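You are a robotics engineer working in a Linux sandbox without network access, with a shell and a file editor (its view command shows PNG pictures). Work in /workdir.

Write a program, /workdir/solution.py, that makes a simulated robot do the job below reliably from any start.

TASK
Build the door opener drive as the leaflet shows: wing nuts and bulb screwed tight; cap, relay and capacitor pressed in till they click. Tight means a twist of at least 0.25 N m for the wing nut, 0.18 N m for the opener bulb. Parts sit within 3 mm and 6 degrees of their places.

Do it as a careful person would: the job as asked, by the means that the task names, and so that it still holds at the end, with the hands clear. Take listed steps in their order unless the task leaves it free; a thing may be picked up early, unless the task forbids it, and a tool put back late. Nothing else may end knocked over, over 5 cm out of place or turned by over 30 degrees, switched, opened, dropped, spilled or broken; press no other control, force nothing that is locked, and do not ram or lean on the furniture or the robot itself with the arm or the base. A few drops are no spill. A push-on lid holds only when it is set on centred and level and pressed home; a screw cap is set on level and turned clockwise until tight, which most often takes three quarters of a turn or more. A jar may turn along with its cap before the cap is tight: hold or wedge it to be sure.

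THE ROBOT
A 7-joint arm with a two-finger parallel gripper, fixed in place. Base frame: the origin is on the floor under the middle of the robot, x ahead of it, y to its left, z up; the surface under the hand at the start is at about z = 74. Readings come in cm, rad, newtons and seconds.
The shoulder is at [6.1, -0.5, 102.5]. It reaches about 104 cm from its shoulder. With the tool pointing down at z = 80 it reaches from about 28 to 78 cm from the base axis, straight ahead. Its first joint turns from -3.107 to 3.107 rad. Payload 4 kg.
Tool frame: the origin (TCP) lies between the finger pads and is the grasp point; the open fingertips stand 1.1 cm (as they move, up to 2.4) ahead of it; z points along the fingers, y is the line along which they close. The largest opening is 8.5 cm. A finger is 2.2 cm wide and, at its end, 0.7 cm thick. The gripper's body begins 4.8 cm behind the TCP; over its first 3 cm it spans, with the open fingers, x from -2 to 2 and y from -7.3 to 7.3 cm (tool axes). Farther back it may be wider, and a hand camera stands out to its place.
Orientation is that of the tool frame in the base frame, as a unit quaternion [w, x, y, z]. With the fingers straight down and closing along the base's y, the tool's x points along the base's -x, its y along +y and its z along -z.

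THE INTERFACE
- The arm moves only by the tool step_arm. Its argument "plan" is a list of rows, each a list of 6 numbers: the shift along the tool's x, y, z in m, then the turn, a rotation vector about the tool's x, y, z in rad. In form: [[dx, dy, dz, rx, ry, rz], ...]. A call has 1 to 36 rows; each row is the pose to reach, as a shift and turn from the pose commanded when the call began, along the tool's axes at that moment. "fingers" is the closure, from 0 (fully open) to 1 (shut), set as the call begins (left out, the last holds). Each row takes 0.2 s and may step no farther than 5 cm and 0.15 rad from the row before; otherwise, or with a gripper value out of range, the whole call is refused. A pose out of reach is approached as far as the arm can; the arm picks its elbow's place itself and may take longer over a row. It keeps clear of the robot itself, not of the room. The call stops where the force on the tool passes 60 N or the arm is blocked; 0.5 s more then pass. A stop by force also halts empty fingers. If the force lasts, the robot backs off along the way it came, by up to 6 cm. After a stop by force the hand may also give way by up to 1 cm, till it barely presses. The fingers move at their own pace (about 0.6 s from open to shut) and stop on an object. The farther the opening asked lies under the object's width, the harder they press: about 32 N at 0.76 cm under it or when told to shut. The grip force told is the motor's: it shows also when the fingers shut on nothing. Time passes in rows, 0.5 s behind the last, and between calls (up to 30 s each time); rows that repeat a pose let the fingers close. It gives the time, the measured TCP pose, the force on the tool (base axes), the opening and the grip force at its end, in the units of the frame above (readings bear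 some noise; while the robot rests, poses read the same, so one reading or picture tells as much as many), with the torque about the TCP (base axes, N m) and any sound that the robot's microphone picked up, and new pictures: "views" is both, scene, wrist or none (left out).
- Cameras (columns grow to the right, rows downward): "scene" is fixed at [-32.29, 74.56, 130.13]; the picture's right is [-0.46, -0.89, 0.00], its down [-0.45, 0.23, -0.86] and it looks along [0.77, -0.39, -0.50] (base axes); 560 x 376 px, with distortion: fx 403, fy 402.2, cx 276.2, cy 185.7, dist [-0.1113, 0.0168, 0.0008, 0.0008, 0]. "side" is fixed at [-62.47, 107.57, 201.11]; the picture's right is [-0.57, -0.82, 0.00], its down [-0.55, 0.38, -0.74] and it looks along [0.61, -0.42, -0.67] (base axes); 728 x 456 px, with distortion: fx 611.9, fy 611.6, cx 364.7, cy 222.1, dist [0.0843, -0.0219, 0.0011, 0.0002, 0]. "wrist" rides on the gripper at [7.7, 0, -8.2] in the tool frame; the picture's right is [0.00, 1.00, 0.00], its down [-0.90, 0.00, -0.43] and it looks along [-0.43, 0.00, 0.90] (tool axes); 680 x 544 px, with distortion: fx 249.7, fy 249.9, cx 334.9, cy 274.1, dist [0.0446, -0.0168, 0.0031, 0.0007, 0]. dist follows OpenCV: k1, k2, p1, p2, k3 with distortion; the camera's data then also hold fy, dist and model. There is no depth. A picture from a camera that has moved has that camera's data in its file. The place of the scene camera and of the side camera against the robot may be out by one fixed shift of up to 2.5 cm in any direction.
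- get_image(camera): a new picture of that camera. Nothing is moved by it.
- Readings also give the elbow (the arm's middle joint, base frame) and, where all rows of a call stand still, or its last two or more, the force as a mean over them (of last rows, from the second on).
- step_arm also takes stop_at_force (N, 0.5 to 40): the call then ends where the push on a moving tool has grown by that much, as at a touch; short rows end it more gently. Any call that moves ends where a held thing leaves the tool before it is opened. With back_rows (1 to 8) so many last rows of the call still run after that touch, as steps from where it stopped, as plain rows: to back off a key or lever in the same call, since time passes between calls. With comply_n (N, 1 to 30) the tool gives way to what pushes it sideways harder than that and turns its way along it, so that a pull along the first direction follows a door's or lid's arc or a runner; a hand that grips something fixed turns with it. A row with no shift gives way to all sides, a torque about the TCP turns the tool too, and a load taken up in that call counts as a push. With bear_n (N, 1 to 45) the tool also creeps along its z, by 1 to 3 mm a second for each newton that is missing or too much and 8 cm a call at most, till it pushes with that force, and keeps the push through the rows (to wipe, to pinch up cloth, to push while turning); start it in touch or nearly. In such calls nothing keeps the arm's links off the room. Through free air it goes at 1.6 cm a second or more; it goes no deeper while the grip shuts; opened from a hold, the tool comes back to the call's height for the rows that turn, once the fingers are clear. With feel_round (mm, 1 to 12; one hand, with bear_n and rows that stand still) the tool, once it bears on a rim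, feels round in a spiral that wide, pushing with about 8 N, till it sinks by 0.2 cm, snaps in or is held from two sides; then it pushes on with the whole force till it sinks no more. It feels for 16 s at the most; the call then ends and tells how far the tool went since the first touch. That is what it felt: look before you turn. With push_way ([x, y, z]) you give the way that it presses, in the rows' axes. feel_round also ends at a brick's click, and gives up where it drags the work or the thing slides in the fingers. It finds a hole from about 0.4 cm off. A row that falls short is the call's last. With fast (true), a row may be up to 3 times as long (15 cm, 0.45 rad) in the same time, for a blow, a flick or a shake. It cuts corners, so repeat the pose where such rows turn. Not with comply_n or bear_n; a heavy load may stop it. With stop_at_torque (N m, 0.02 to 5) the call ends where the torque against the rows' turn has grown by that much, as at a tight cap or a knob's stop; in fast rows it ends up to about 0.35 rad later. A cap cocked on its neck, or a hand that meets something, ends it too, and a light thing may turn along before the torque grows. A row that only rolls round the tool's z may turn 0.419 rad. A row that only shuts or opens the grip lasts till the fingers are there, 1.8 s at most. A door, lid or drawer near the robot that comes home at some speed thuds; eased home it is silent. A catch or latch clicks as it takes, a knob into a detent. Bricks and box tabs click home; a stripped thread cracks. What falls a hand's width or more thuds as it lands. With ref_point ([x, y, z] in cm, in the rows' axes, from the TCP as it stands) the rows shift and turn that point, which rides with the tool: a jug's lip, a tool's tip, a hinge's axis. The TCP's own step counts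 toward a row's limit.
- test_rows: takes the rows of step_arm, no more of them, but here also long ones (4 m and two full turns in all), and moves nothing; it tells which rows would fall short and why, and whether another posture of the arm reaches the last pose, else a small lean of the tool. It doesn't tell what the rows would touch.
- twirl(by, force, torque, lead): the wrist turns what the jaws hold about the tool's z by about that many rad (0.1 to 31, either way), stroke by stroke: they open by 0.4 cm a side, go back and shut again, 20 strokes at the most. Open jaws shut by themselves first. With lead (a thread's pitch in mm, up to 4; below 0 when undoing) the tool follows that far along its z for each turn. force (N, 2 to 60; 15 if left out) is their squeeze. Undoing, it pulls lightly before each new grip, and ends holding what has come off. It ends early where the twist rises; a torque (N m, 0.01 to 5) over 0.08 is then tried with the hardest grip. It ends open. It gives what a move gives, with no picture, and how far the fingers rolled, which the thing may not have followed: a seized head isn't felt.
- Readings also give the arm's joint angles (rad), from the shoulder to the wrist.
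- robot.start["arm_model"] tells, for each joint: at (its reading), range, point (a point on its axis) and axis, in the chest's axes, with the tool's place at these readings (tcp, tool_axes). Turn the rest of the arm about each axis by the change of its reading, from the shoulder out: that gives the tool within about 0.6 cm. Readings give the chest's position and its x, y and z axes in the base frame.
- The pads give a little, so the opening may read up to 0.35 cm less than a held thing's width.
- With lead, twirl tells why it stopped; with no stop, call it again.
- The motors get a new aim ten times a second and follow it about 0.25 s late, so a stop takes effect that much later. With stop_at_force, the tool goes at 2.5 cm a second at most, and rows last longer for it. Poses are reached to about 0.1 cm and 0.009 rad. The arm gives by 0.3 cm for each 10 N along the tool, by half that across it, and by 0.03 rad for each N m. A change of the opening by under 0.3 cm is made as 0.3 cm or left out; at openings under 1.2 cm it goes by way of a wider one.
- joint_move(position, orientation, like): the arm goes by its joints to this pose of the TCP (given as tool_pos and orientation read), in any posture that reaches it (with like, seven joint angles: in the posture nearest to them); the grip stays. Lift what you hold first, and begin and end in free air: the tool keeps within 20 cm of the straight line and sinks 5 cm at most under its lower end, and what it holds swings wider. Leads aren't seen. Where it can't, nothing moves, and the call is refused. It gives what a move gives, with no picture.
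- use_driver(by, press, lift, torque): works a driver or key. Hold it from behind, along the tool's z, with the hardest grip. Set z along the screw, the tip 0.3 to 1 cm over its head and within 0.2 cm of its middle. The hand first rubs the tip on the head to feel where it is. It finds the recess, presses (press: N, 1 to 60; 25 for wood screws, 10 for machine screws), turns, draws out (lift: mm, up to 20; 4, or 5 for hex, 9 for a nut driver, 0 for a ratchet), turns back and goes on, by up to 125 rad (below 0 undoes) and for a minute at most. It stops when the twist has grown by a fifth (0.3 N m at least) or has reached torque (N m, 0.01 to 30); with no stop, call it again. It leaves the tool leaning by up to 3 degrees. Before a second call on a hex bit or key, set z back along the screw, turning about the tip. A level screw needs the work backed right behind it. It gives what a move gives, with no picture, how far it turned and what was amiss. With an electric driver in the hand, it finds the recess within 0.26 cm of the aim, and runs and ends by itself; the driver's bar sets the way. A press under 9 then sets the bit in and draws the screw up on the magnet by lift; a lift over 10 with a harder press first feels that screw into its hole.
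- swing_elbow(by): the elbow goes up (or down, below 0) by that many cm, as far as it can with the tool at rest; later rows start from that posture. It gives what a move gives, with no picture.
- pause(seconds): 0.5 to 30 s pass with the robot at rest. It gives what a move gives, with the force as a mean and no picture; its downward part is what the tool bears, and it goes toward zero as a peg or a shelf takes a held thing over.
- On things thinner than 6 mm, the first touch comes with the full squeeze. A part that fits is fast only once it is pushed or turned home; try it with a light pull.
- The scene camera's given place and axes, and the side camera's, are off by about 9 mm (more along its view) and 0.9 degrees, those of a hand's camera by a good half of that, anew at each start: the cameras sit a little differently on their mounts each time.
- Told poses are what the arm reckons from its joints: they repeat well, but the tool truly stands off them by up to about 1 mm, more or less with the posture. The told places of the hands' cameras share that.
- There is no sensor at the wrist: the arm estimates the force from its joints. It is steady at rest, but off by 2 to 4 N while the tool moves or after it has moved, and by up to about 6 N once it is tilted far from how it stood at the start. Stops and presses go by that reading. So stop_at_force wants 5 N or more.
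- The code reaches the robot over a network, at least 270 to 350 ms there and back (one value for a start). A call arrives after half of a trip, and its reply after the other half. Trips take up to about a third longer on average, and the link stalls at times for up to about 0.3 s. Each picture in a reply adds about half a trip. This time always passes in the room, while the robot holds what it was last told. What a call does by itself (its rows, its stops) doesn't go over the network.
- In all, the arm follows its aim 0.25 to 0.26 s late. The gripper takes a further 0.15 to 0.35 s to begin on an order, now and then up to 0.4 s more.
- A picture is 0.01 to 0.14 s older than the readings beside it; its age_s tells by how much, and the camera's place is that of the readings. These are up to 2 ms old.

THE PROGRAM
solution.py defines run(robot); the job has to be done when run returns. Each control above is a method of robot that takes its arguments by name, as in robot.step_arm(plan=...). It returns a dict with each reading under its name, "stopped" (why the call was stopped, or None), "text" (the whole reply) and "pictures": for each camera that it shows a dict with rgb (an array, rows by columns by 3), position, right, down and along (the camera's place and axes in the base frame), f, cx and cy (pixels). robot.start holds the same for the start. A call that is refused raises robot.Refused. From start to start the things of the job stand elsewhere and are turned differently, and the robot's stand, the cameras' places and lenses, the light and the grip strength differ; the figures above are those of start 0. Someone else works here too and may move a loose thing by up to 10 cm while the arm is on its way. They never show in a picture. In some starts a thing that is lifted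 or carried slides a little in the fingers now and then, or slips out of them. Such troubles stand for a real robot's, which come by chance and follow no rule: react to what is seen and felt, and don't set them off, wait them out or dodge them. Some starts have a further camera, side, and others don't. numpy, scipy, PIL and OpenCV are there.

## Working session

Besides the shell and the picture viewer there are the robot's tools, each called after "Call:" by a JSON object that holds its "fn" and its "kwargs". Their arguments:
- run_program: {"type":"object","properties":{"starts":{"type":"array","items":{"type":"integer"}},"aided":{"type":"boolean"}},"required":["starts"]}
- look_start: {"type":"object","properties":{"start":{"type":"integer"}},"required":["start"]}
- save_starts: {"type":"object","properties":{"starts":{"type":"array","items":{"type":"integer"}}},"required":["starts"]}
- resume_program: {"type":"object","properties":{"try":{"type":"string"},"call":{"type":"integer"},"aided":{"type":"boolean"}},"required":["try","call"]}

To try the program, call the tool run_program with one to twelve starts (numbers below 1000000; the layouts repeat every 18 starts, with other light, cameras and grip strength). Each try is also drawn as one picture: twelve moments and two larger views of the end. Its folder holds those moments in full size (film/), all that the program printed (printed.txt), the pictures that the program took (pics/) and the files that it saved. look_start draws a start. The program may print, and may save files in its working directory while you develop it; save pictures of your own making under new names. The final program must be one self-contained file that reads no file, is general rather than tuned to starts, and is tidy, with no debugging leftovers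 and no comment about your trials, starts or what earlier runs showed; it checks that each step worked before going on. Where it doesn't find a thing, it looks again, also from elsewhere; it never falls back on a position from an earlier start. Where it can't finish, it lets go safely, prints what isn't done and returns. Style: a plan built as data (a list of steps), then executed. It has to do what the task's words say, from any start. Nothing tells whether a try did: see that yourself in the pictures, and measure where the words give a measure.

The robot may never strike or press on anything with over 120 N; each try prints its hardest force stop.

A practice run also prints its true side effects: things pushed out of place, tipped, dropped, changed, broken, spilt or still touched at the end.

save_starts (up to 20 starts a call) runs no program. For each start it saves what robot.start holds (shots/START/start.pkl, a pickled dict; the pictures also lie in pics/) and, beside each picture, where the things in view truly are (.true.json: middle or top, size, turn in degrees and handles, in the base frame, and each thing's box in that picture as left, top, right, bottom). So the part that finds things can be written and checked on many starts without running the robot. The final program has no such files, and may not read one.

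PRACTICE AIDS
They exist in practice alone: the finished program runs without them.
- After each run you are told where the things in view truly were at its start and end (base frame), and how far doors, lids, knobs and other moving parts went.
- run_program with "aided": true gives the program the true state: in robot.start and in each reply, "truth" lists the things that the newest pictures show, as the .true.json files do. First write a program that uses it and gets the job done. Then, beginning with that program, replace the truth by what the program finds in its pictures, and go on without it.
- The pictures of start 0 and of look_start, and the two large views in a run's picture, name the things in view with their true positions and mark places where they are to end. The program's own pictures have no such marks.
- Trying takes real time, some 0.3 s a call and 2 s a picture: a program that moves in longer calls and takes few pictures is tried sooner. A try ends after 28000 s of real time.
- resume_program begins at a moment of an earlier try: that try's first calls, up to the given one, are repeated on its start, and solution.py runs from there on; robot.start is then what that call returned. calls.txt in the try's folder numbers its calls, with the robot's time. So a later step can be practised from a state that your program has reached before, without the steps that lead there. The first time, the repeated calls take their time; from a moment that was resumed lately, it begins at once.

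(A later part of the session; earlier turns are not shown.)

```bash
cd /workdir && cp -r src dev/src_041 && cat src/a_geometry.py src/b_hand.py src/c_shape.py src/cc_kinds.py
```

```text
"""Builds the door opener drive in the order of its leaflet.

The wrist camera is calibrated on the chassis, and every thing is found by matching a model of its
shape and colours to the pictures. PLAN lists the steps; each one is carried out, checked by sight
and by feel, and tried again where the check fails.

Lengths are in cm, angles in rad, and poses are 4 x 4 matrices in the robot's base frame.
"""
import itertools
import re
from contextlib import suppress
from dataclasses import dataclass, replace
from functools import cache, cached_property
from math import cos, pi, radians, sin
from operator import itemgetter

import cv2
import numpy as np
from numpy.linalg import inv, norm
from scipy.spatial import cKDTree
from scipy.spatial.transform import Rotation

TABLE_HEIGHT = 74.0
UP = np.array([0.0, 0.0, 1.0])
first = itemgetter(0)


class Setback(Exception):
    """A move or a check did not work out; the step may be tried again."""


# ---------------------------------------------------------------------------------------- geometry

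def unit(vectors):
    return vectors / np.maximum(norm(vectors, axis=-1, keepdims=True), 1e-12)


def wrap(angle, period=2 * pi):
    return (angle + period / 2) % period - period / 2


def pose(at=(0, 0, 0), turn=(0, 0, 0)):
    """The pose with the given origin and rotation vector."""
    result = np.eye(4)
    result[:3, :3] = cv2.Rodrigues(np.array(turn, float))[0]
    result[:3, 3] = at
    return result


def shift(x=0.0, y=0.0, z=0.0):
    return pose((x, y, z))


def about_x(angle):
    return pose(turn=(angle, 0, 0))


def about_y(angle):
    return pose(turn=(0, angle, 0))


def about_z(angle):
    return pose(turn=(0, 0, angle))


def frame(at, z_axis, y_hint):
    """The pose at a point whose z is given and whose y lies as near to the hint as it can."""
    z_axis = unit(np.array(z_axis, float))
    x_axis = unit(np.cross(y_hint, z_axis))
    result = np.eye(4)
    result[:3] = np.column_stack([x_axis, np.cross(z_axis, x_axis), z_axis, at])
    return result


def moved(place, points):
    return np.asarray(points, float) @ place[:3, :3].T + place[:3, 3]


def turn_of(place):
    return Rotation.from_matrix(place[:3, :3]).as_rotvec()


def yaw_of(place):
    return np.arctan2(place[1, 0], place[0, 0])


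def tilt_of(place):
    return np.arccos(np.clip(place[2, 2], -1, 1))


def heading(angle):
    return np.array([cos(angle), sin(angle), 0.0])


def distance(one, other):
    return norm(one[:3, 3] - other[:3, 3])


def on_table(place):
    """The level pose on the table's top under a pose."""
    return shift(*place[:2, 3], TABLE_HEIGHT) @ about_z(yaw_of(place))


def spun_like(place, other, folds=0):
    """The pose spun about its z, freely or by whole folds of a turn, to come nearest to the other."""
    change = inv(place) @ other
    angle = np.arctan2(change[1, 0] - change[0, 1], change[0, 0] + change[1, 1])
    return place @ about_z(angle - wrap(angle, 2 * pi / folds) if folds else angle)


def circle(count):
    return np.arange(count) * 2 * pi / count


# ------------------------------------------------------------------------- the arm's and hand's build

SHOULDER = np.array([6.0, 0.0, 102.5])
UPPER_ARM, FOREARM, HAND_LENGTH = 42.08, 31.43, 30.95
LOWEST_JOINTS = np.array([-2.6, -2.15, -3.0, 0.3, -3.0, -2.0, -3.0])
HIGHEST_JOINTS = np.array([1.7, 2.15, 3.0, 2.48, 3.0, 2.0, 3.0])
SWIVELS = np.array([0.0, -0.4, 0.4, -0.8, 0.8, -1.2, 1.2])
FULL_OPENING = 8.5


def spins(axis, angles):
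    """Rotation matrices about the y (1) or z (2) axis, one for each angle."""
    one, other = (axis + 1) % 3, (axis + 2) % 3
    result = np.zeros((len(angles), 3, 3))
    result[:, axis, axis] = 1
    result[:, one, one] = result[:, other, other] = np.cos(angles)
    result[:, other, one] = np.sin(angles)
    result[:, one, other] = -np.sin(angles)
    return result


def tool_poses(joints):
    """The tool's pose for each row of joint angles."""
    q = np.atleast_2d(joints).T
    upper = spins(2, q[0]) @ spins(1, q[1])
    fore = upper @ spins(2, -q[2]) @ spins(1, q[3])
    hand = fore @ spins(2, -q[4]) @ spins(1, q[5]) @ spins(2, pi - q[6])
    result = np.tile(np.eye(4), (len(hand), 1, 1))
    result[:, :3, :3] = hand
    result[:, :3, 3] = (SHOULDER + UPPER_ARM * upper[:, :, 2] + FOREARM * fore[:, :, 2]
                        + HAND_LENGTH * hand[:, :, 2])
    return result


def wrist_of(tool):
    return tool[:3, 3] - HAND_LENGTH * tool[:3, 2] - SHOULDER


def postures(tool, swivels=SWIVELS):
    """The sets of joint angles that reach a pose: several elbow swivels, both wrist flips."""
    wrist = wrist_of(tool)
    bend = (wrist @ wrist - UPPER_ARM ** 2 - FOREARM ** 2) / (2 * UPPER_ARM * FOREARM)
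    if abs(bend) > 1:
        return np.zeros((0, 7))
    q3 = np.array(swivels, float)
    q4 = np.full_like(q3, np.arccos(bend))
    ahead, aside = FOREARM * np.sin(q4) * np.cos(q3), -FOREARM * np.sin(q4) * np.sin(q3)
    along = UPPER_ARM + FOREARM * bend
    span = np.hypot(ahead, along)
    dip = np.arccos(np.clip(wrist[2] / span, -1, 1))
    q2 = dip - np.arctan2(ahead, along)
    q1 = np.arctan2(wrist[1], wrist[0]) - np.arctan2(aside, span * np.sin(dip))
    fore = spins(2, q1) @ spins(1, q2) @ spins(2, -q3) @ spins(1, q4)
    rest = fore.transpose(0, 2, 1) @ tool[:3, :3]
    q5 = -np.arctan2(rest[:, 1, 2], rest[:, 0, 2])
    q6 = np.arccos(np.clip(rest[:, 2, 2], -1, 1))
    q7 = pi - np.arctan2(rest[:, 2, 1], -rest[:, 2, 0])
    found = wrap(np.vstack([np.column_stack([q1, q2, q3, q4, q5, q6, q7]),
                            np.column_stack([q1, q2, q3, q4, q5 + pi, -q6, q7 + pi])]))
    return found[((found > LOWEST_JOINTS) & (found < HIGHEST_JOINTS)).all(axis=1)]


def strain(joints):
    """How awkward each posture is: elbow swung out, wrist flipped or straight, joints near their ends."""
    q = np.atleast_2d(joints)
    spare = np.minimum(q - LOWEST_JOINTS, HIGHEST_JOINTS - q)
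    return (0.8 * abs(q[:, 2]) + 0.3 * abs(q[:, 4]) + 4 * np.maximum(0.3 - spare, 0).sum(axis=1)
            + 3 * np.maximum(0.35 - abs(q[:, 5]), 0))


def within_reach(tool, reach=70.5):
    """The pose, drawn in level toward the shoulder if the arm would not reach it."""
    wrist = wrist_of(tool)
    allowed = np.sqrt(max(reach ** 2 - wrist[2] ** 2, 0))
    return shift(*-unit(wrist[:2]) * max(norm(wrist[:2]) - allowed, 0)) @ tool


def fingertip(opening):
    """How far the fingertips stand ahead of the TCP."""
    return np.sqrt(5.6 ** 2 - (opening / 2 - 0.6) ** 2) - 3.147


def hand_boxes(opening):
    """Boxes (low corner, high corner) round the hand in the tool frame; the first six are fingers."""
    tip, half = fingertip(opening), opening / 2
    boxes = []
    for wide, thick, back, front in ((1.1, 0.75, 2.0, 0.0), (1.1, 1.45, 4.0, 2.0), (1.6, 3.1, 5.9, 4.0)):
        boxes.append([(-wide, half, tip - back), (wide, half + thick, tip - front)])
        boxes.append([(-wide, -half - thick, tip - back), (wide, -half, tip - front)])
    links = max(6.4, half + 3.1)
    boxes += [[(-2.0, 1.0, -4.8), (2.0, links, tip - 5.9)], [(-2.0, -links, -4.8), (2.0, -1.0, tip - 5.9)],
              [(-2.0, -links, -9.5), (2.0, links, -4.8)],
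              [(-5.4, -3.3, -35.0), (5.4, 3.3, -8.0)], [(-3.3, -5.4, -35.0), (3.3, 5.4, -8.0)],
              [(5.0, -2.5, -12.0), (10.2, 2.5, -6.6)], [(0.0, -4.7, -21.0), (8.5, 4.7, -14.0)]]
    return np.array(boxes)


def corners(boxes):
    picks = np.array(list(itertools.product((0, 1), repeat=3)))
    return boxes[:, picks, np.arange(3)]


def box_gaps(boxes, points):
    """For each box, its distance from the nearest point; below zero where a point is inside."""
    if not len(points):
        return np.full(len(boxes), np.inf)
    beyond = abs(points.T[None] - boxes.mean(axis=1)[:, :, None]) - np.diff(boxes, axis=1)[:, 0, :, None] / 2
    outside = np.sqrt((np.maximum(beyond, 0) ** 2).sum(axis=1))
    return (outside + np.minimum(beyond.max(axis=1), 0)).min(axis=1)


# ------------------------------------------------------------------------------------------ shapes

# The look of each material when it faces up, against the table's: brightness, warmth (red over blue)
# and greenness on a log scale, and the spread of each.
COLOURS = {
    "table": (0.0, -0.06, 0.01, 0.27, 0.17, 0.04),
    "wood": (0.25, 0.1, 0.075, 0.27, 0.13, 0.03),
    "bronze": (0.15, 0.58, 0.18, 0.35, 0.22, 0.06),
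    "steel": (0.45, -0.45, 0.0, 0.45, 0.16, 0.05),
    "grey": (0.1, -0.55, 0.0, 0.35, 0.15, 0.05),
    "white": (0.8, -0.4, 0.02, 0.3, 0.13, 0.05),
    "paper": (0.65, -0.37, 0.01, 0.45, 0.13, 0.05),
    "black": (-0.42, -0.38, -0.02, 0.35, 0.2, 0.06),
    "hole": (-0.7, 0.0, 0.0, 0.6, 0.6, 0.12),
    "red": (0.0, 0.56, -0.38, 0.35, 0.3, 0.12),
    "yellow": (0.35, 0.7, 0.38, 0.35, 0.3, 0.1),
    "green": (-0.05, -0.75, 0.42, 0.35, 0.25, 0.14),
    "blue": (0.1, -1.28, -0.12, 0.35, 0.27, 0.08),
}
ALIKE = {"bronze": ["wood"], "yellow": ["wood"], "white": ["paper", "steel"], "steel": ["paper", "white", "grey"]}
SHADE = 0.7  # how much darker a face looks when it stands upright

# How much brighter than the table the uncoloured materials look when they face up.
TONES = {"white": 1.2, "steel": 0.7, "grey": 0.5, "black": -0.6, "hole": -0.61}


@dataclass
class Loft:
    """A skin over a stack of rings, with one material for each band between two rings."""
    rings: np.ndarray
    materials: list
    crisp: bool = True  # whether its edges are exact enough to be looked for in pictures

    def at(self, place):
        return replace(self, rings=moved(place, self.rings))


def lathe(materials, profile, sides=24, crisp=True):
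    """A turned body. The profile lists (radius, height); a radius may be given for each side."""
    angles = circle(sides)
    rings = [np.column_stack([radius * np.cos(angles), radius * np.sin(angles), np.full(sides, z)])
             for radius, z in profile]
    names = materials.split()
    return Loft(np.array(rings), names * (len(rings) - 1) if len(names) == 1 else names, crisp)


def hexagon(across, sides=24):
    """Radii that make a lathe's ring a hexagon with a flat toward y."""
    return across / 2 / np.cos(wrap(circle(sides) - pi / 2, pi / 3))


def prism(material, outline, low, high, crisp=True):
    """An upright prism over a counter-clockwise outline."""
    outline = np.array(outline, float)
    middle = np.tile(outline.mean(axis=0), (len(outline), 1))
    rings = [np.column_stack([ring, np.full(len(ring), z)])
             for ring, z in ((middle, low), (outline, low), (outline, high), (middle, high))]
    return Loft(np.array(rings), [material] * 3, crisp)


def block(material, x, y, z, crisp=True):
    """A box over the given ranges of x, y and z."""
    return prism(material, [(x[0], y[0]), (x[1], y[0]), (x[1], y[1]), (x[0], y[1])], *z, crisp)


def rounded(length, width, radius, steps=4):
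    """The outline of a rectangle with round corners."""
    return [(sx * (length / 2 - radius) + radius * cos(angle), sy * (width / 2 - radius) + radius * sin(angle))
            for quarter, (sx, sy) in enumerate(((1, 1), (-1, 1), (-1, -1), (1, -1)))
            for angle in (quarter + np.linspace(0, 1, steps)) * pi / 2]


def wall(material, outline_at, profile):
    """A wall round a floor plan; the profile lists (inset, height)."""
    rings = [[(x, y, z) for x, y in outline_at(inset)] for inset, z in profile]
    return Loft(np.array(rings), [material] * (len(rings) - 1))


def patch(materials, outline, x, y, z):
    """A label or a hole's mouth on a top face; the materials are the face's and the patch's."""
    rings = [[(x + size * u, y + size * v, z + 0.01) for u, v in outline] for size in (1.02, 1, 0)]
    return Loft(np.array(rings), materials.split())


def disc(radius):
    return [(radius * cos(angle), radius * sin(angle)) for angle in circle(20)]


class Shape:
    """A thing's surface, sampled into points on its faces and on its edges."""

    def __init__(self, *lofts, spacing=0.35):
        faces, edges, triangles, paints = [], [], [], []
        for loft in lofts:
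            rings, names = loft.rings, np.array(loft.materials)
            after = np.roll(rings, -1, axis=1)
            quads = np.stack([rings[:-1], after[:-1], after[1:], rings[1:]], axis=2)
            normals = unit(np.cross(quads[:, :, 2] - quads[:, :, 0], quads[:, :, 3] - quads[:, :, 1]))
            triangles += [quads[:, :, picks].reshape(-1, 3, 3) for picks in ([0, 1, 2], [0, 2, 3])]
            paints += [np.repeat(names, quads.shape[1])] * 2
            for band, side in np.ndindex(quads.shape[:2]):
                points, area = self.spread(quads[band, side], spacing)
                faces += [(point, normals[band, side], share, names[band]) for point, share in zip(points, area)]
            if loft.crisp:
                edges += self.edges_of(rings, normals, names, spacing)
        self.points, self.normals, self.areas, materials = map(np.array, zip(*faces))
        self.colours = np.array([COLOURS[name] for name in materials], np.float32)
        self.edges = [np.array(column) for column in zip(*edges)]
        if edges:
            self.edges[3] = np.vectorize(TONES.get, otypes=[float])(self.edges[3], np.nan)
        triangles = np.vstack(triangles)
        proper = norm(np.cross(*(triangles[:, 1:] - triangles[:, :1]).swapaxes(0, 1)), axis=1) > 1e-9
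        self.triangles, self.paints = triangles[proper], np.concatenate(paints)[proper]
        self.vertices = np.unique(self.triangles.reshape(-1, 3).round(3), axis=0)
        self.box = np.array([[self.vertices.min(axis=0), self.vertices.max(axis=0)]])
        self.middle, self.tall = self.box[0].mean(axis=0), self.box[0, 1, 2] > 5
        self.radius = norm(self.vertices - self.middle, axis=1).max()
        cloud = np.vstack([self.vertices, *self.edges[:1], self.points])
        self.cloud = cloud[np.unique((cloud / spacing).round(), axis=0, return_index=True)[1]]

    @staticmethod
    def spread(quad, spacing):
        """Points spread evenly over a face, and the area that each stands for."""
        a, b, c, d = quad
        counts = [int(max(norm(p), norm(q)) / spacing / 1.3) + 1 for p, q in ((b - a, c - d), (d - a, c - b))]
        u, v = (grid.reshape(-1, 1) for grid in np.meshgrid(*((np.arange(n) + 0.5) / n for n in counts)))
        area = norm(np.cross((b - a) * (1 - v) + (c - d) * v, (d - a) * (1 - u) + (c - b) * u), axis=1)
        return (a + (b - a) * u) * (1 - v) + (d + (c - d) * u) * v, area / len(u)

    @staticmethod
    def edges_of(rings, normals, names, spacing):
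        """Points on edges: place, run, the normals and materials to the left and right, and if it is a crease."""
        found = []
        for band, side in np.ndindex(normals.shape[:2]):
            neighbours = [(rings[band + 1, side], (band, side - 1), (band, side))]
            if band:
                neighbours.append((rings[band, (side + 1) % rings.shape[1]], (band, side), (band - 1, side)))
            for end, left, right in neighbours:
                run, flatness = end - rings[band, side], normals[left] @ normals[right]
                border = names[left[0]] != names[right[0]]
                if norm(run) > 0.03 and (border or flatness < 0.9999):
                    count = int(norm(run) / spacing) + 1
                    found += [(end - run * (k + 0.5) / count, run / count, (normals[left], normals[right]),
                               (names[left[0]], names[right[0]]), border or flatness < 0.7) for k in range(count)]
        return found

    def hides(self, eye, points):
        """Which points lie behind this shape as seen from the eye (all in the shape's frame)."""
        rays, centre = points - eye, self.middle - eye
        hidden = norm(np.cross(unit(rays), centre), axis=1) < self.radius
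        if hidden.any():
            a, b, c = (self.triangles - eye).swapaxes(0, 1)
            sides = np.stack([np.cross(b, c), np.cross(c, a), np.cross(a, b)])
            volume = (sides[0] * a).sum(axis=1)
            facing = volume < -1e-9
            near = rays[hidden].astype(np.float32)
            u, v, w = (sides[:, facing] / volume[facing, None]).astype(np.float32) @ near.T
            hidden[hidden] = ((u > 0) & (v > 0) & (w > 0) & (u + v + w > 1 + 0.08 / norm(near, axis=1))).any(axis=0)
        return hidden


BOSS, STUDS = (-1.5, -1.8), ((-7.3, -1.8), (4.3, -1.8))
LAMP_SOCKET, CAPACITOR_CLIP, RELAY_SOCKET, GUIDES = (11.8, 4.5), (11.4, -5.2), (-12.2, -5.8), (0.0, 7.0)
ALONG_X = about_y(pi / 2)
WING = prism("steel", [(0.7, 0.3), (0.95, 0.3), (1.88, 1.15), (1.88, 1.68), (1.65, 1.96), (1.26, 1.96), (0.7, 1.03)],
             -0.19, 0.19).at(about_x(pi / 2))
TIP = lathe("steel", [(0.42, 10.6), (0.42, 11.78), (0.32, 11.9), (0, 11.9)], 12)
BORE = [(0, -0.01), (hexagon(1.16), -0.01), (0.75, -0.01)]
TEETH = [(radius * cos(tooth + side), radius * sin(tooth + side)) for tooth in circle(9)
         for radius, side in ((1.42, -0.24), (2.05, -0.03), (2.05, 0.03), (1.42, 0.24))]

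SHAPES = {
    "chassis": Shape(
        wall("grey", lambda inset: rounded(33.0 - 2 * inset, 19.0 - 2 * inset, 0.83 - inset),
             [(0, 0), (0, 1.54), (0.28, 1.54), (0.28, 0.4)]),
        lathe("grey", [(1.67, 0.4), (1.67, 1.95), (1.03, 1.95), (1.03, 0.4)]).at(shift(*BOSS)),
        lathe("white white hole", [(1.9, 0.4), (1.9, 3.3), (1.33, 3.3), (1.33, 0.4)]).at(shift(*LAMP_SOCKET)),
        lathe("black", [(2.04, 0.4), (2.04, 2.4), (0, 2.4)]).at(shift(*CAPACITOR_CLIP)),
        block("black", (-1.72, 1.72), (-1.72, 1.72), (0.4, 1.6)).at(shift(*RELAY_SOCKET)),
        *(lathe("steel", [(0.64, 0.4), (0.64, 7.8), (0.37, 7.8), (0.37, 9.3), (0, 9.3)], 12).at(shift(*stud))
          for stud in STUDS),
        *(block("black", (x - 0.47, x + 0.47), (6.42, 7.58), (0.4, 4.1)) for x in (-4.5, 4.5)),
        *(patch("grey white", rounded(3.03, 0.96, 0, 1), x, y, 0.4)
          for x, y in ((11.8, 1.7), (11.4, -2.2), (-12.2, -3.1))),
        patch("black white", rounded(2.03, 4.63, 0, 1), -12.37, 2.25, 7.1),
        block("grey", (2.44, 2.98), (1.35, 3.3), (0.4, 4.85)),
        block("black", (-14.0, -10.8), (-0.9, 5.4), (0.4, 7.1), crisp=False),
        lathe("hole", [(0, -16.0), (2.45, -16.0), (2.45, -8.8), (0, -8.8)], 12,
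              False).at(shift(0, 2.25, 4.0) @ ALONG_X),
        lathe("hole", [(0.4, -8.8), (0.4, -4.3), (0.95, -4.3), (0.95, 1.3), (0.4, 1.3), (0.4, 2.4)], 8,
              False).at(shift(0, 2.25, 4.0) @ ALONG_X), spacing=0.6),
    "jig": Shape(block("wood", (-5.05, 9.45), (-2.2, 2.2), (0, 0.6)),
                 block("wood", (-9.45, -5.05), (-2.2, 2.2), (0, 2.5)),
                 patch("wood hole", disc(1.35), -7.25, 0, 2.5),
                 *(block("wood", (x - 0.5, x + 0.5), (-0.6, 0.6), (0.6, 3.6)) for x in (-1.05, 7.95)), spacing=0.55),
    "stand": Shape(block("wood", (-2.5, 2.5), (-2.5, 2.5), (0, 4.5)), patch("wood hole", disc(0.75), 0, 0, 4.5),
                   spacing=0.55),
    "rest": Shape(*(block("wood", (x - 0.5, x + 0.5), (-2.6, 2.6), (0, 0.9)) for x in (-3.4, 3.4)),
                  block("wood", (-2.9, 2.9), (-0.5, 0.5), (0, 0.4)), spacing=0.55),
    "floor": Shape(block("grey", (-16.2, 16.2), (-9.2, 9.2), (0, 0.4), crisp=False), spacing=0.7),
    "table": Shape(block("table", (-70, 70), (0, 75), (-0.05, 0)), spacing=3),
    "leaflet": Shape(block("paper", (-21.3, 21.3), (0, 31.6), (-0.1, 0)).at(about_x(radians(57))),
                     prism("paper", [(0, 0), (0, 19.5), (-26.2, 17.3)], -21.5, 21.5, False).at(ALONG_X), spacing=1.2),
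    "bearing": Shape(lathe("bronze bronze bronze bronze bronze hole", [
        (0.7, 0), (0.98, 0), (0.98, 1.22), (1.37, 1.22), (1.37, 2.05), (0.7, 2.05), (0.7, 0)])),
    "shaft": Shape(lathe("steel", [(0, 0), (0.5, 0), (0.61, 0.12), (0.61, 2.45), (0.5, 2.45)], 12),
                   lathe("steel", [(hexagon(1.1, 12), 2.45), (hexagon(1.1, 12), 10.6), (0, 10.6)], 12), TIP),
    "shoulder": Shape(lathe("steel", [(hexagon(1.1, 12), 10.55), (hexagon(1.1, 12), 10.6), (0, 10.6)], 12),
                      replace(TIP, crisp=False), spacing=0.1),
    "gear": Shape(lathe("white", [(0.6, 0), (3.1, 0), (3.1, 1.95), (1.2, 1.95)], crisp=False),
                  lathe("white white hole", [(1.28, 1.95), (1.28, 3.13), (hexagon(1.16), 3.13), (hexagon(1.16), 0)]),
                  lathe("hole white", BORE), spacing=0.4),
    "spacer": Shape(lathe("black black black hole", [(0.7, 0), (1.1, 0), (1.1, 1.14), (0.7, 1.14), (0.7, 0)])),
    "bridge": Shape(prism("steel", rounded(14.54, 3.56, 0.78), 0, 0.72),
                    *(patch("steel hole", disc(radius), x, 0, 0.72)
                      for radius, x in ((1.04, 0), (0.45, -5.8), (0.45, 5.8))),
                    spacing=0.5),
    "nut": Shape(lathe("steel steel steel hole", [(0.42, 0), (0.85, 0), (0.89, 0.87), (0.42, 0.87), (0.42, 0)], 16),
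                 WING, WING.at(about_z(pi)), spacing=0.28),
    "sprocket": Shape(prism("black", TEETH, 0, 0.45), lathe("hole black", BORE),
                      lathe("black black hole",
                            [(1.19, 0.45), (1.19, 1.57), (hexagon(1.18), 1.57), (hexagon(1.18), 0.45)])),
    "cap": Shape(lathe("hole red red red red",
                       [(0.45, 1.1), (0.45, 0), (0.88, 0), (0.88, 1.38), (0.72, 1.55), (0, 1.55)]), spacing=0.3),
    "board": Shape(block("green", (-4.49, 4.49), (-0.08, 0.08), (0, 5.78)),
                   block("white", (-2.99, 2.99), (-0.53, 0.53), (5.6, 6.97)),
                   block("black", (-3.6, -1.4), (-1.35, -0.08), (1.2, 3.3)),
                   block("black", (-0.4, 2.1), (-0.3, -0.08), (3.5, 4.6), crisp=False),
                   block("red", (1.4, 3.3), (-0.98, -0.08), (0.9, 2.2)), spacing=0.45),
    "bulb": Shape(lathe("grey " * 3 + "white " * 8, [
        (0, 0), (0.75, 0), (1.28, 0.2), (1.3, 2.4), (1.5, 3.33), (2.09, 4.93), (2.24, 5.63), (2.3, 6.33),
        (2.15, 7.03), (1.72, 7.73), (0.9, 8.27), (0, 8.4)]), spacing=0.45),
    "capacitor": Shape(lathe("steel steel yellow steel white black", [
        (0, 0), (1.69, 0), (1.69, 3.0), (1.69, 5.37), (1.69, 6.2), (1.48, 6.2), (0, 6.2)]), spacing=0.4),
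    "relay": Shape(block("blue", (-1.38, 1.38), (-1.38, 1.38), (0, 2.95))),
}


# ------------------------------------------------------------------------------- the kinds of things

# How far a first guess may be off, as shifts along and turns about x, y and z.
FLAT = (1, 1, 0, 0, 0, 0.2)  # for a thing that stands on the table
SLID = (1, 1, 0, 0, 0, 0.02)  # for one whose turn is known better than its place
LEVEL = (1, 1, 0.5, 0.01, 0.01, 0.2)  # for one that stands on something else
LOOSE = (1, 1, 0.5, 0.15, 0.15, 0.2)  # for one that may lean on something
FREE = (1, 1, 1, 0.2, 0.2, 0.2)  # for one that may lie any way
UNSURE = (1, 1, 1, 0.02, 0.02, 0.2)  # for one that is seen before the camera is calibrated
STANDING = (0.15, 0.15, 0.05, 0.02, 0.02, 0)  # for one that stands in a hole, about its foot
SEATED = (0.05, 0.05, 0.1, 0.02, 0.02, 0.1)  # for one that has been set in
IN_HAND = (0.15, 0.03, 0.1, 0.01, 0.03, 0.02)  # for one in the fingers, in the tool's axes
BALL_IN_HAND = (0.15, 0.03, 0.1, 0.04, 0.04, 0.04)  # for one that the fingers do not set straight


def tipped(*degrees):
    """For each tilt about a thing's x, the direction in the thing that then points up."""
    return tuple((0.0, sin(radians(tilt)), cos(radians(tilt))) for tilt in degrees)


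@dataclass(frozen=True)
class Grip:
    """A place on a thing's z axis where the pads may hold it."""
    width: float
    height: float
    depth: float  # how far the fingertips should pass that place
    sides: int = 24  # the number of directions in which the jaws may close there
    turned: tuple = (0, 0, 0)  # takes the thing's y to the first of them
    slide: float = 0.7  # how far the pads' middles may be off the place
    play: float = 0.35  # by how much the jaws may close farther than the width


@dataclass
class Kind:
    """How a kind of thing is found and held."""
    material: str  # the colour that gives it away
    size: float  # of a blob of that colour
    height: float  # of that blob
    rests: tuple  # the directions in it that may point up, the usual one first
    grips: tuple = ()  # those to fit it with
    other_grips: tuple = ()  # those that only serve to move it about
    folds: int = 0  # how many ways it fits in a turn about its z; 0 if it is round
    yaws: int = 24  # how many ways of facing are tried in a full turn
    spread: tuple = FLAT
    least: float = 0.5  # the least merit of a match that is believed
    clarity: float = 0.45  # how much of its outline a close view usually shows
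    rights: tuple = (0, 17)  # tilts, in degrees, from which it falls back onto its foot
    steady: int = 4  # how many of its rests are steady enough to put it down in

    @property
    def look_alikes(self):
        """The materials that may be taken for its own."""
        return [self.material, "hole", *ALIKE.get(self.material, [])]

    def facings(self, up):
        """The turns about the vertical that look different."""
        if abs(up[2]) < 0.999:
            return circle(self.yaws)
        return circle(self.yaws)[:self.yaws // self.folds if self.folds else 1]


KEYED = ("gear", "sprocket")  # these sit on the shaft's hexagon
LIKE_ENDED = ("spacer", "bridge", "relay")  # these look the same upside down
ACROSS, ENDWISE = (0, 0, pi / 2), (pi / 2, 0, 0)

KINDS = {
    "jig": Kind("wood", 7, 0.8, tipped(0), folds=1, yaws=48),
    "stand": Kind("wood", 5, 4.5, tipped(0), folds=4),
    "shaft": Kind("steel", 3, 1.0, tipped(90, 0), (Grip(1.14, 9.6, 1.1, 6), Grip(1.25, 8.0, 0.35, 6, ACROSS)),
                  (Grip(1.25, 6.0, 0.25, 36),), folds=6, yaws=48, clarity=0.5, rights=(), steady=1),
    "bridge": Kind("steel", 5, 1.3, tipped(0, 90), (Grip(3.56, 0.4, 0.75, 2),), folds=2, yaws=48, spread=LEVEL,
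                   least=0.6, clarity=0.7, rights=(0, 17, 62, -62), steady=1),
    "board": Kind("green", 7, 1.5, ((-0.088, 0.992, -0.092), *tipped(-84, 65, 0)),
                  (Grip(6.05, 6.55, 0.4, 2, ACROSS, 1.05),), (Grip(6.97, 3.485, 0.4, 2, ENDWISE),),
                  folds=1, spread=LOOSE, least=0.62, clarity=0.7, rights=(), steady=2),
    "gear": Kind("white", 6, 2.0, tipped(0, 90, 180), (Grip(2.58, 2.75, 0.55),), (Grip(6.3, 1.0, 0.7),),
                 folds=6, yaws=36, clarity=0.5),
    "bulb": Kind("white", 4.5, 2.6, tipped(80), (Grip(4.5, 6.1, 1.1),), (Grip(4.5, 6.1, 1.1, 2, (0.4, 0, 0)),),
                 clarity=0.7, rights=()),
    "capacitor": Kind("yellow", 3, 2.6, tipped(90, 0, 180), (Grip(3.4, 4.5, 1.1),), (Grip(6.2, 3.1, 0.9, 2, ENDWISE),),
                      clarity=0.65, rights=(0,)),
    "relay": Kind("blue", 3, 2.4, tipped(0, 90), (Grip(2.78, 2.1, 0.8, 4),), (Grip(2.78, 1.5, 0.8, 4),), folds=4,
                  clarity=0.65),
    "cap": Kind("red", 2, 1.3, tipped(0, 90, 180), (Grip(1.76, 1.0, 0.55),), clarity=0.6),
    "bearing": Kind("bronze", 2.7, 1.8, tipped(0, 72, 90, 180), (Grip(2.72, 1.75, 0.36),),
                    (Grip(2.72, 1.6, 0.7), Grip(1.96, 0.5, 0.45)), clarity=0.68),
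    "sprocket": Kind("black", 3.5, 0.8, tipped(0, 128, 180), (Grip(2.4, 1.2, 0.5),), (Grip(4.0, 0.25, 0.5),),
                     folds=3, yaws=36, least=0.44, rights=(0, 17, 34)),
    "spacer": Kind("black", 2.2, 1.0, tipped(0, 90), (Grip(2.2, 0.75, 0.53),), least=0.44, clarity=0.4,
                   rights=(0, 17, 34)),
    "nut": Kind("steel", 2.2, 1.0, tipped(0, 90, 121, 180), (Grip(0.39, 1.55, 0.45, 2),),
                (Grip(3.76, 1.35, 0.6, 2, ACROSS), Grip(1.78, 0.45, 0.3, 2)), folds=2, clarity=0.4, rights=(0, 17, 34)),
}
```

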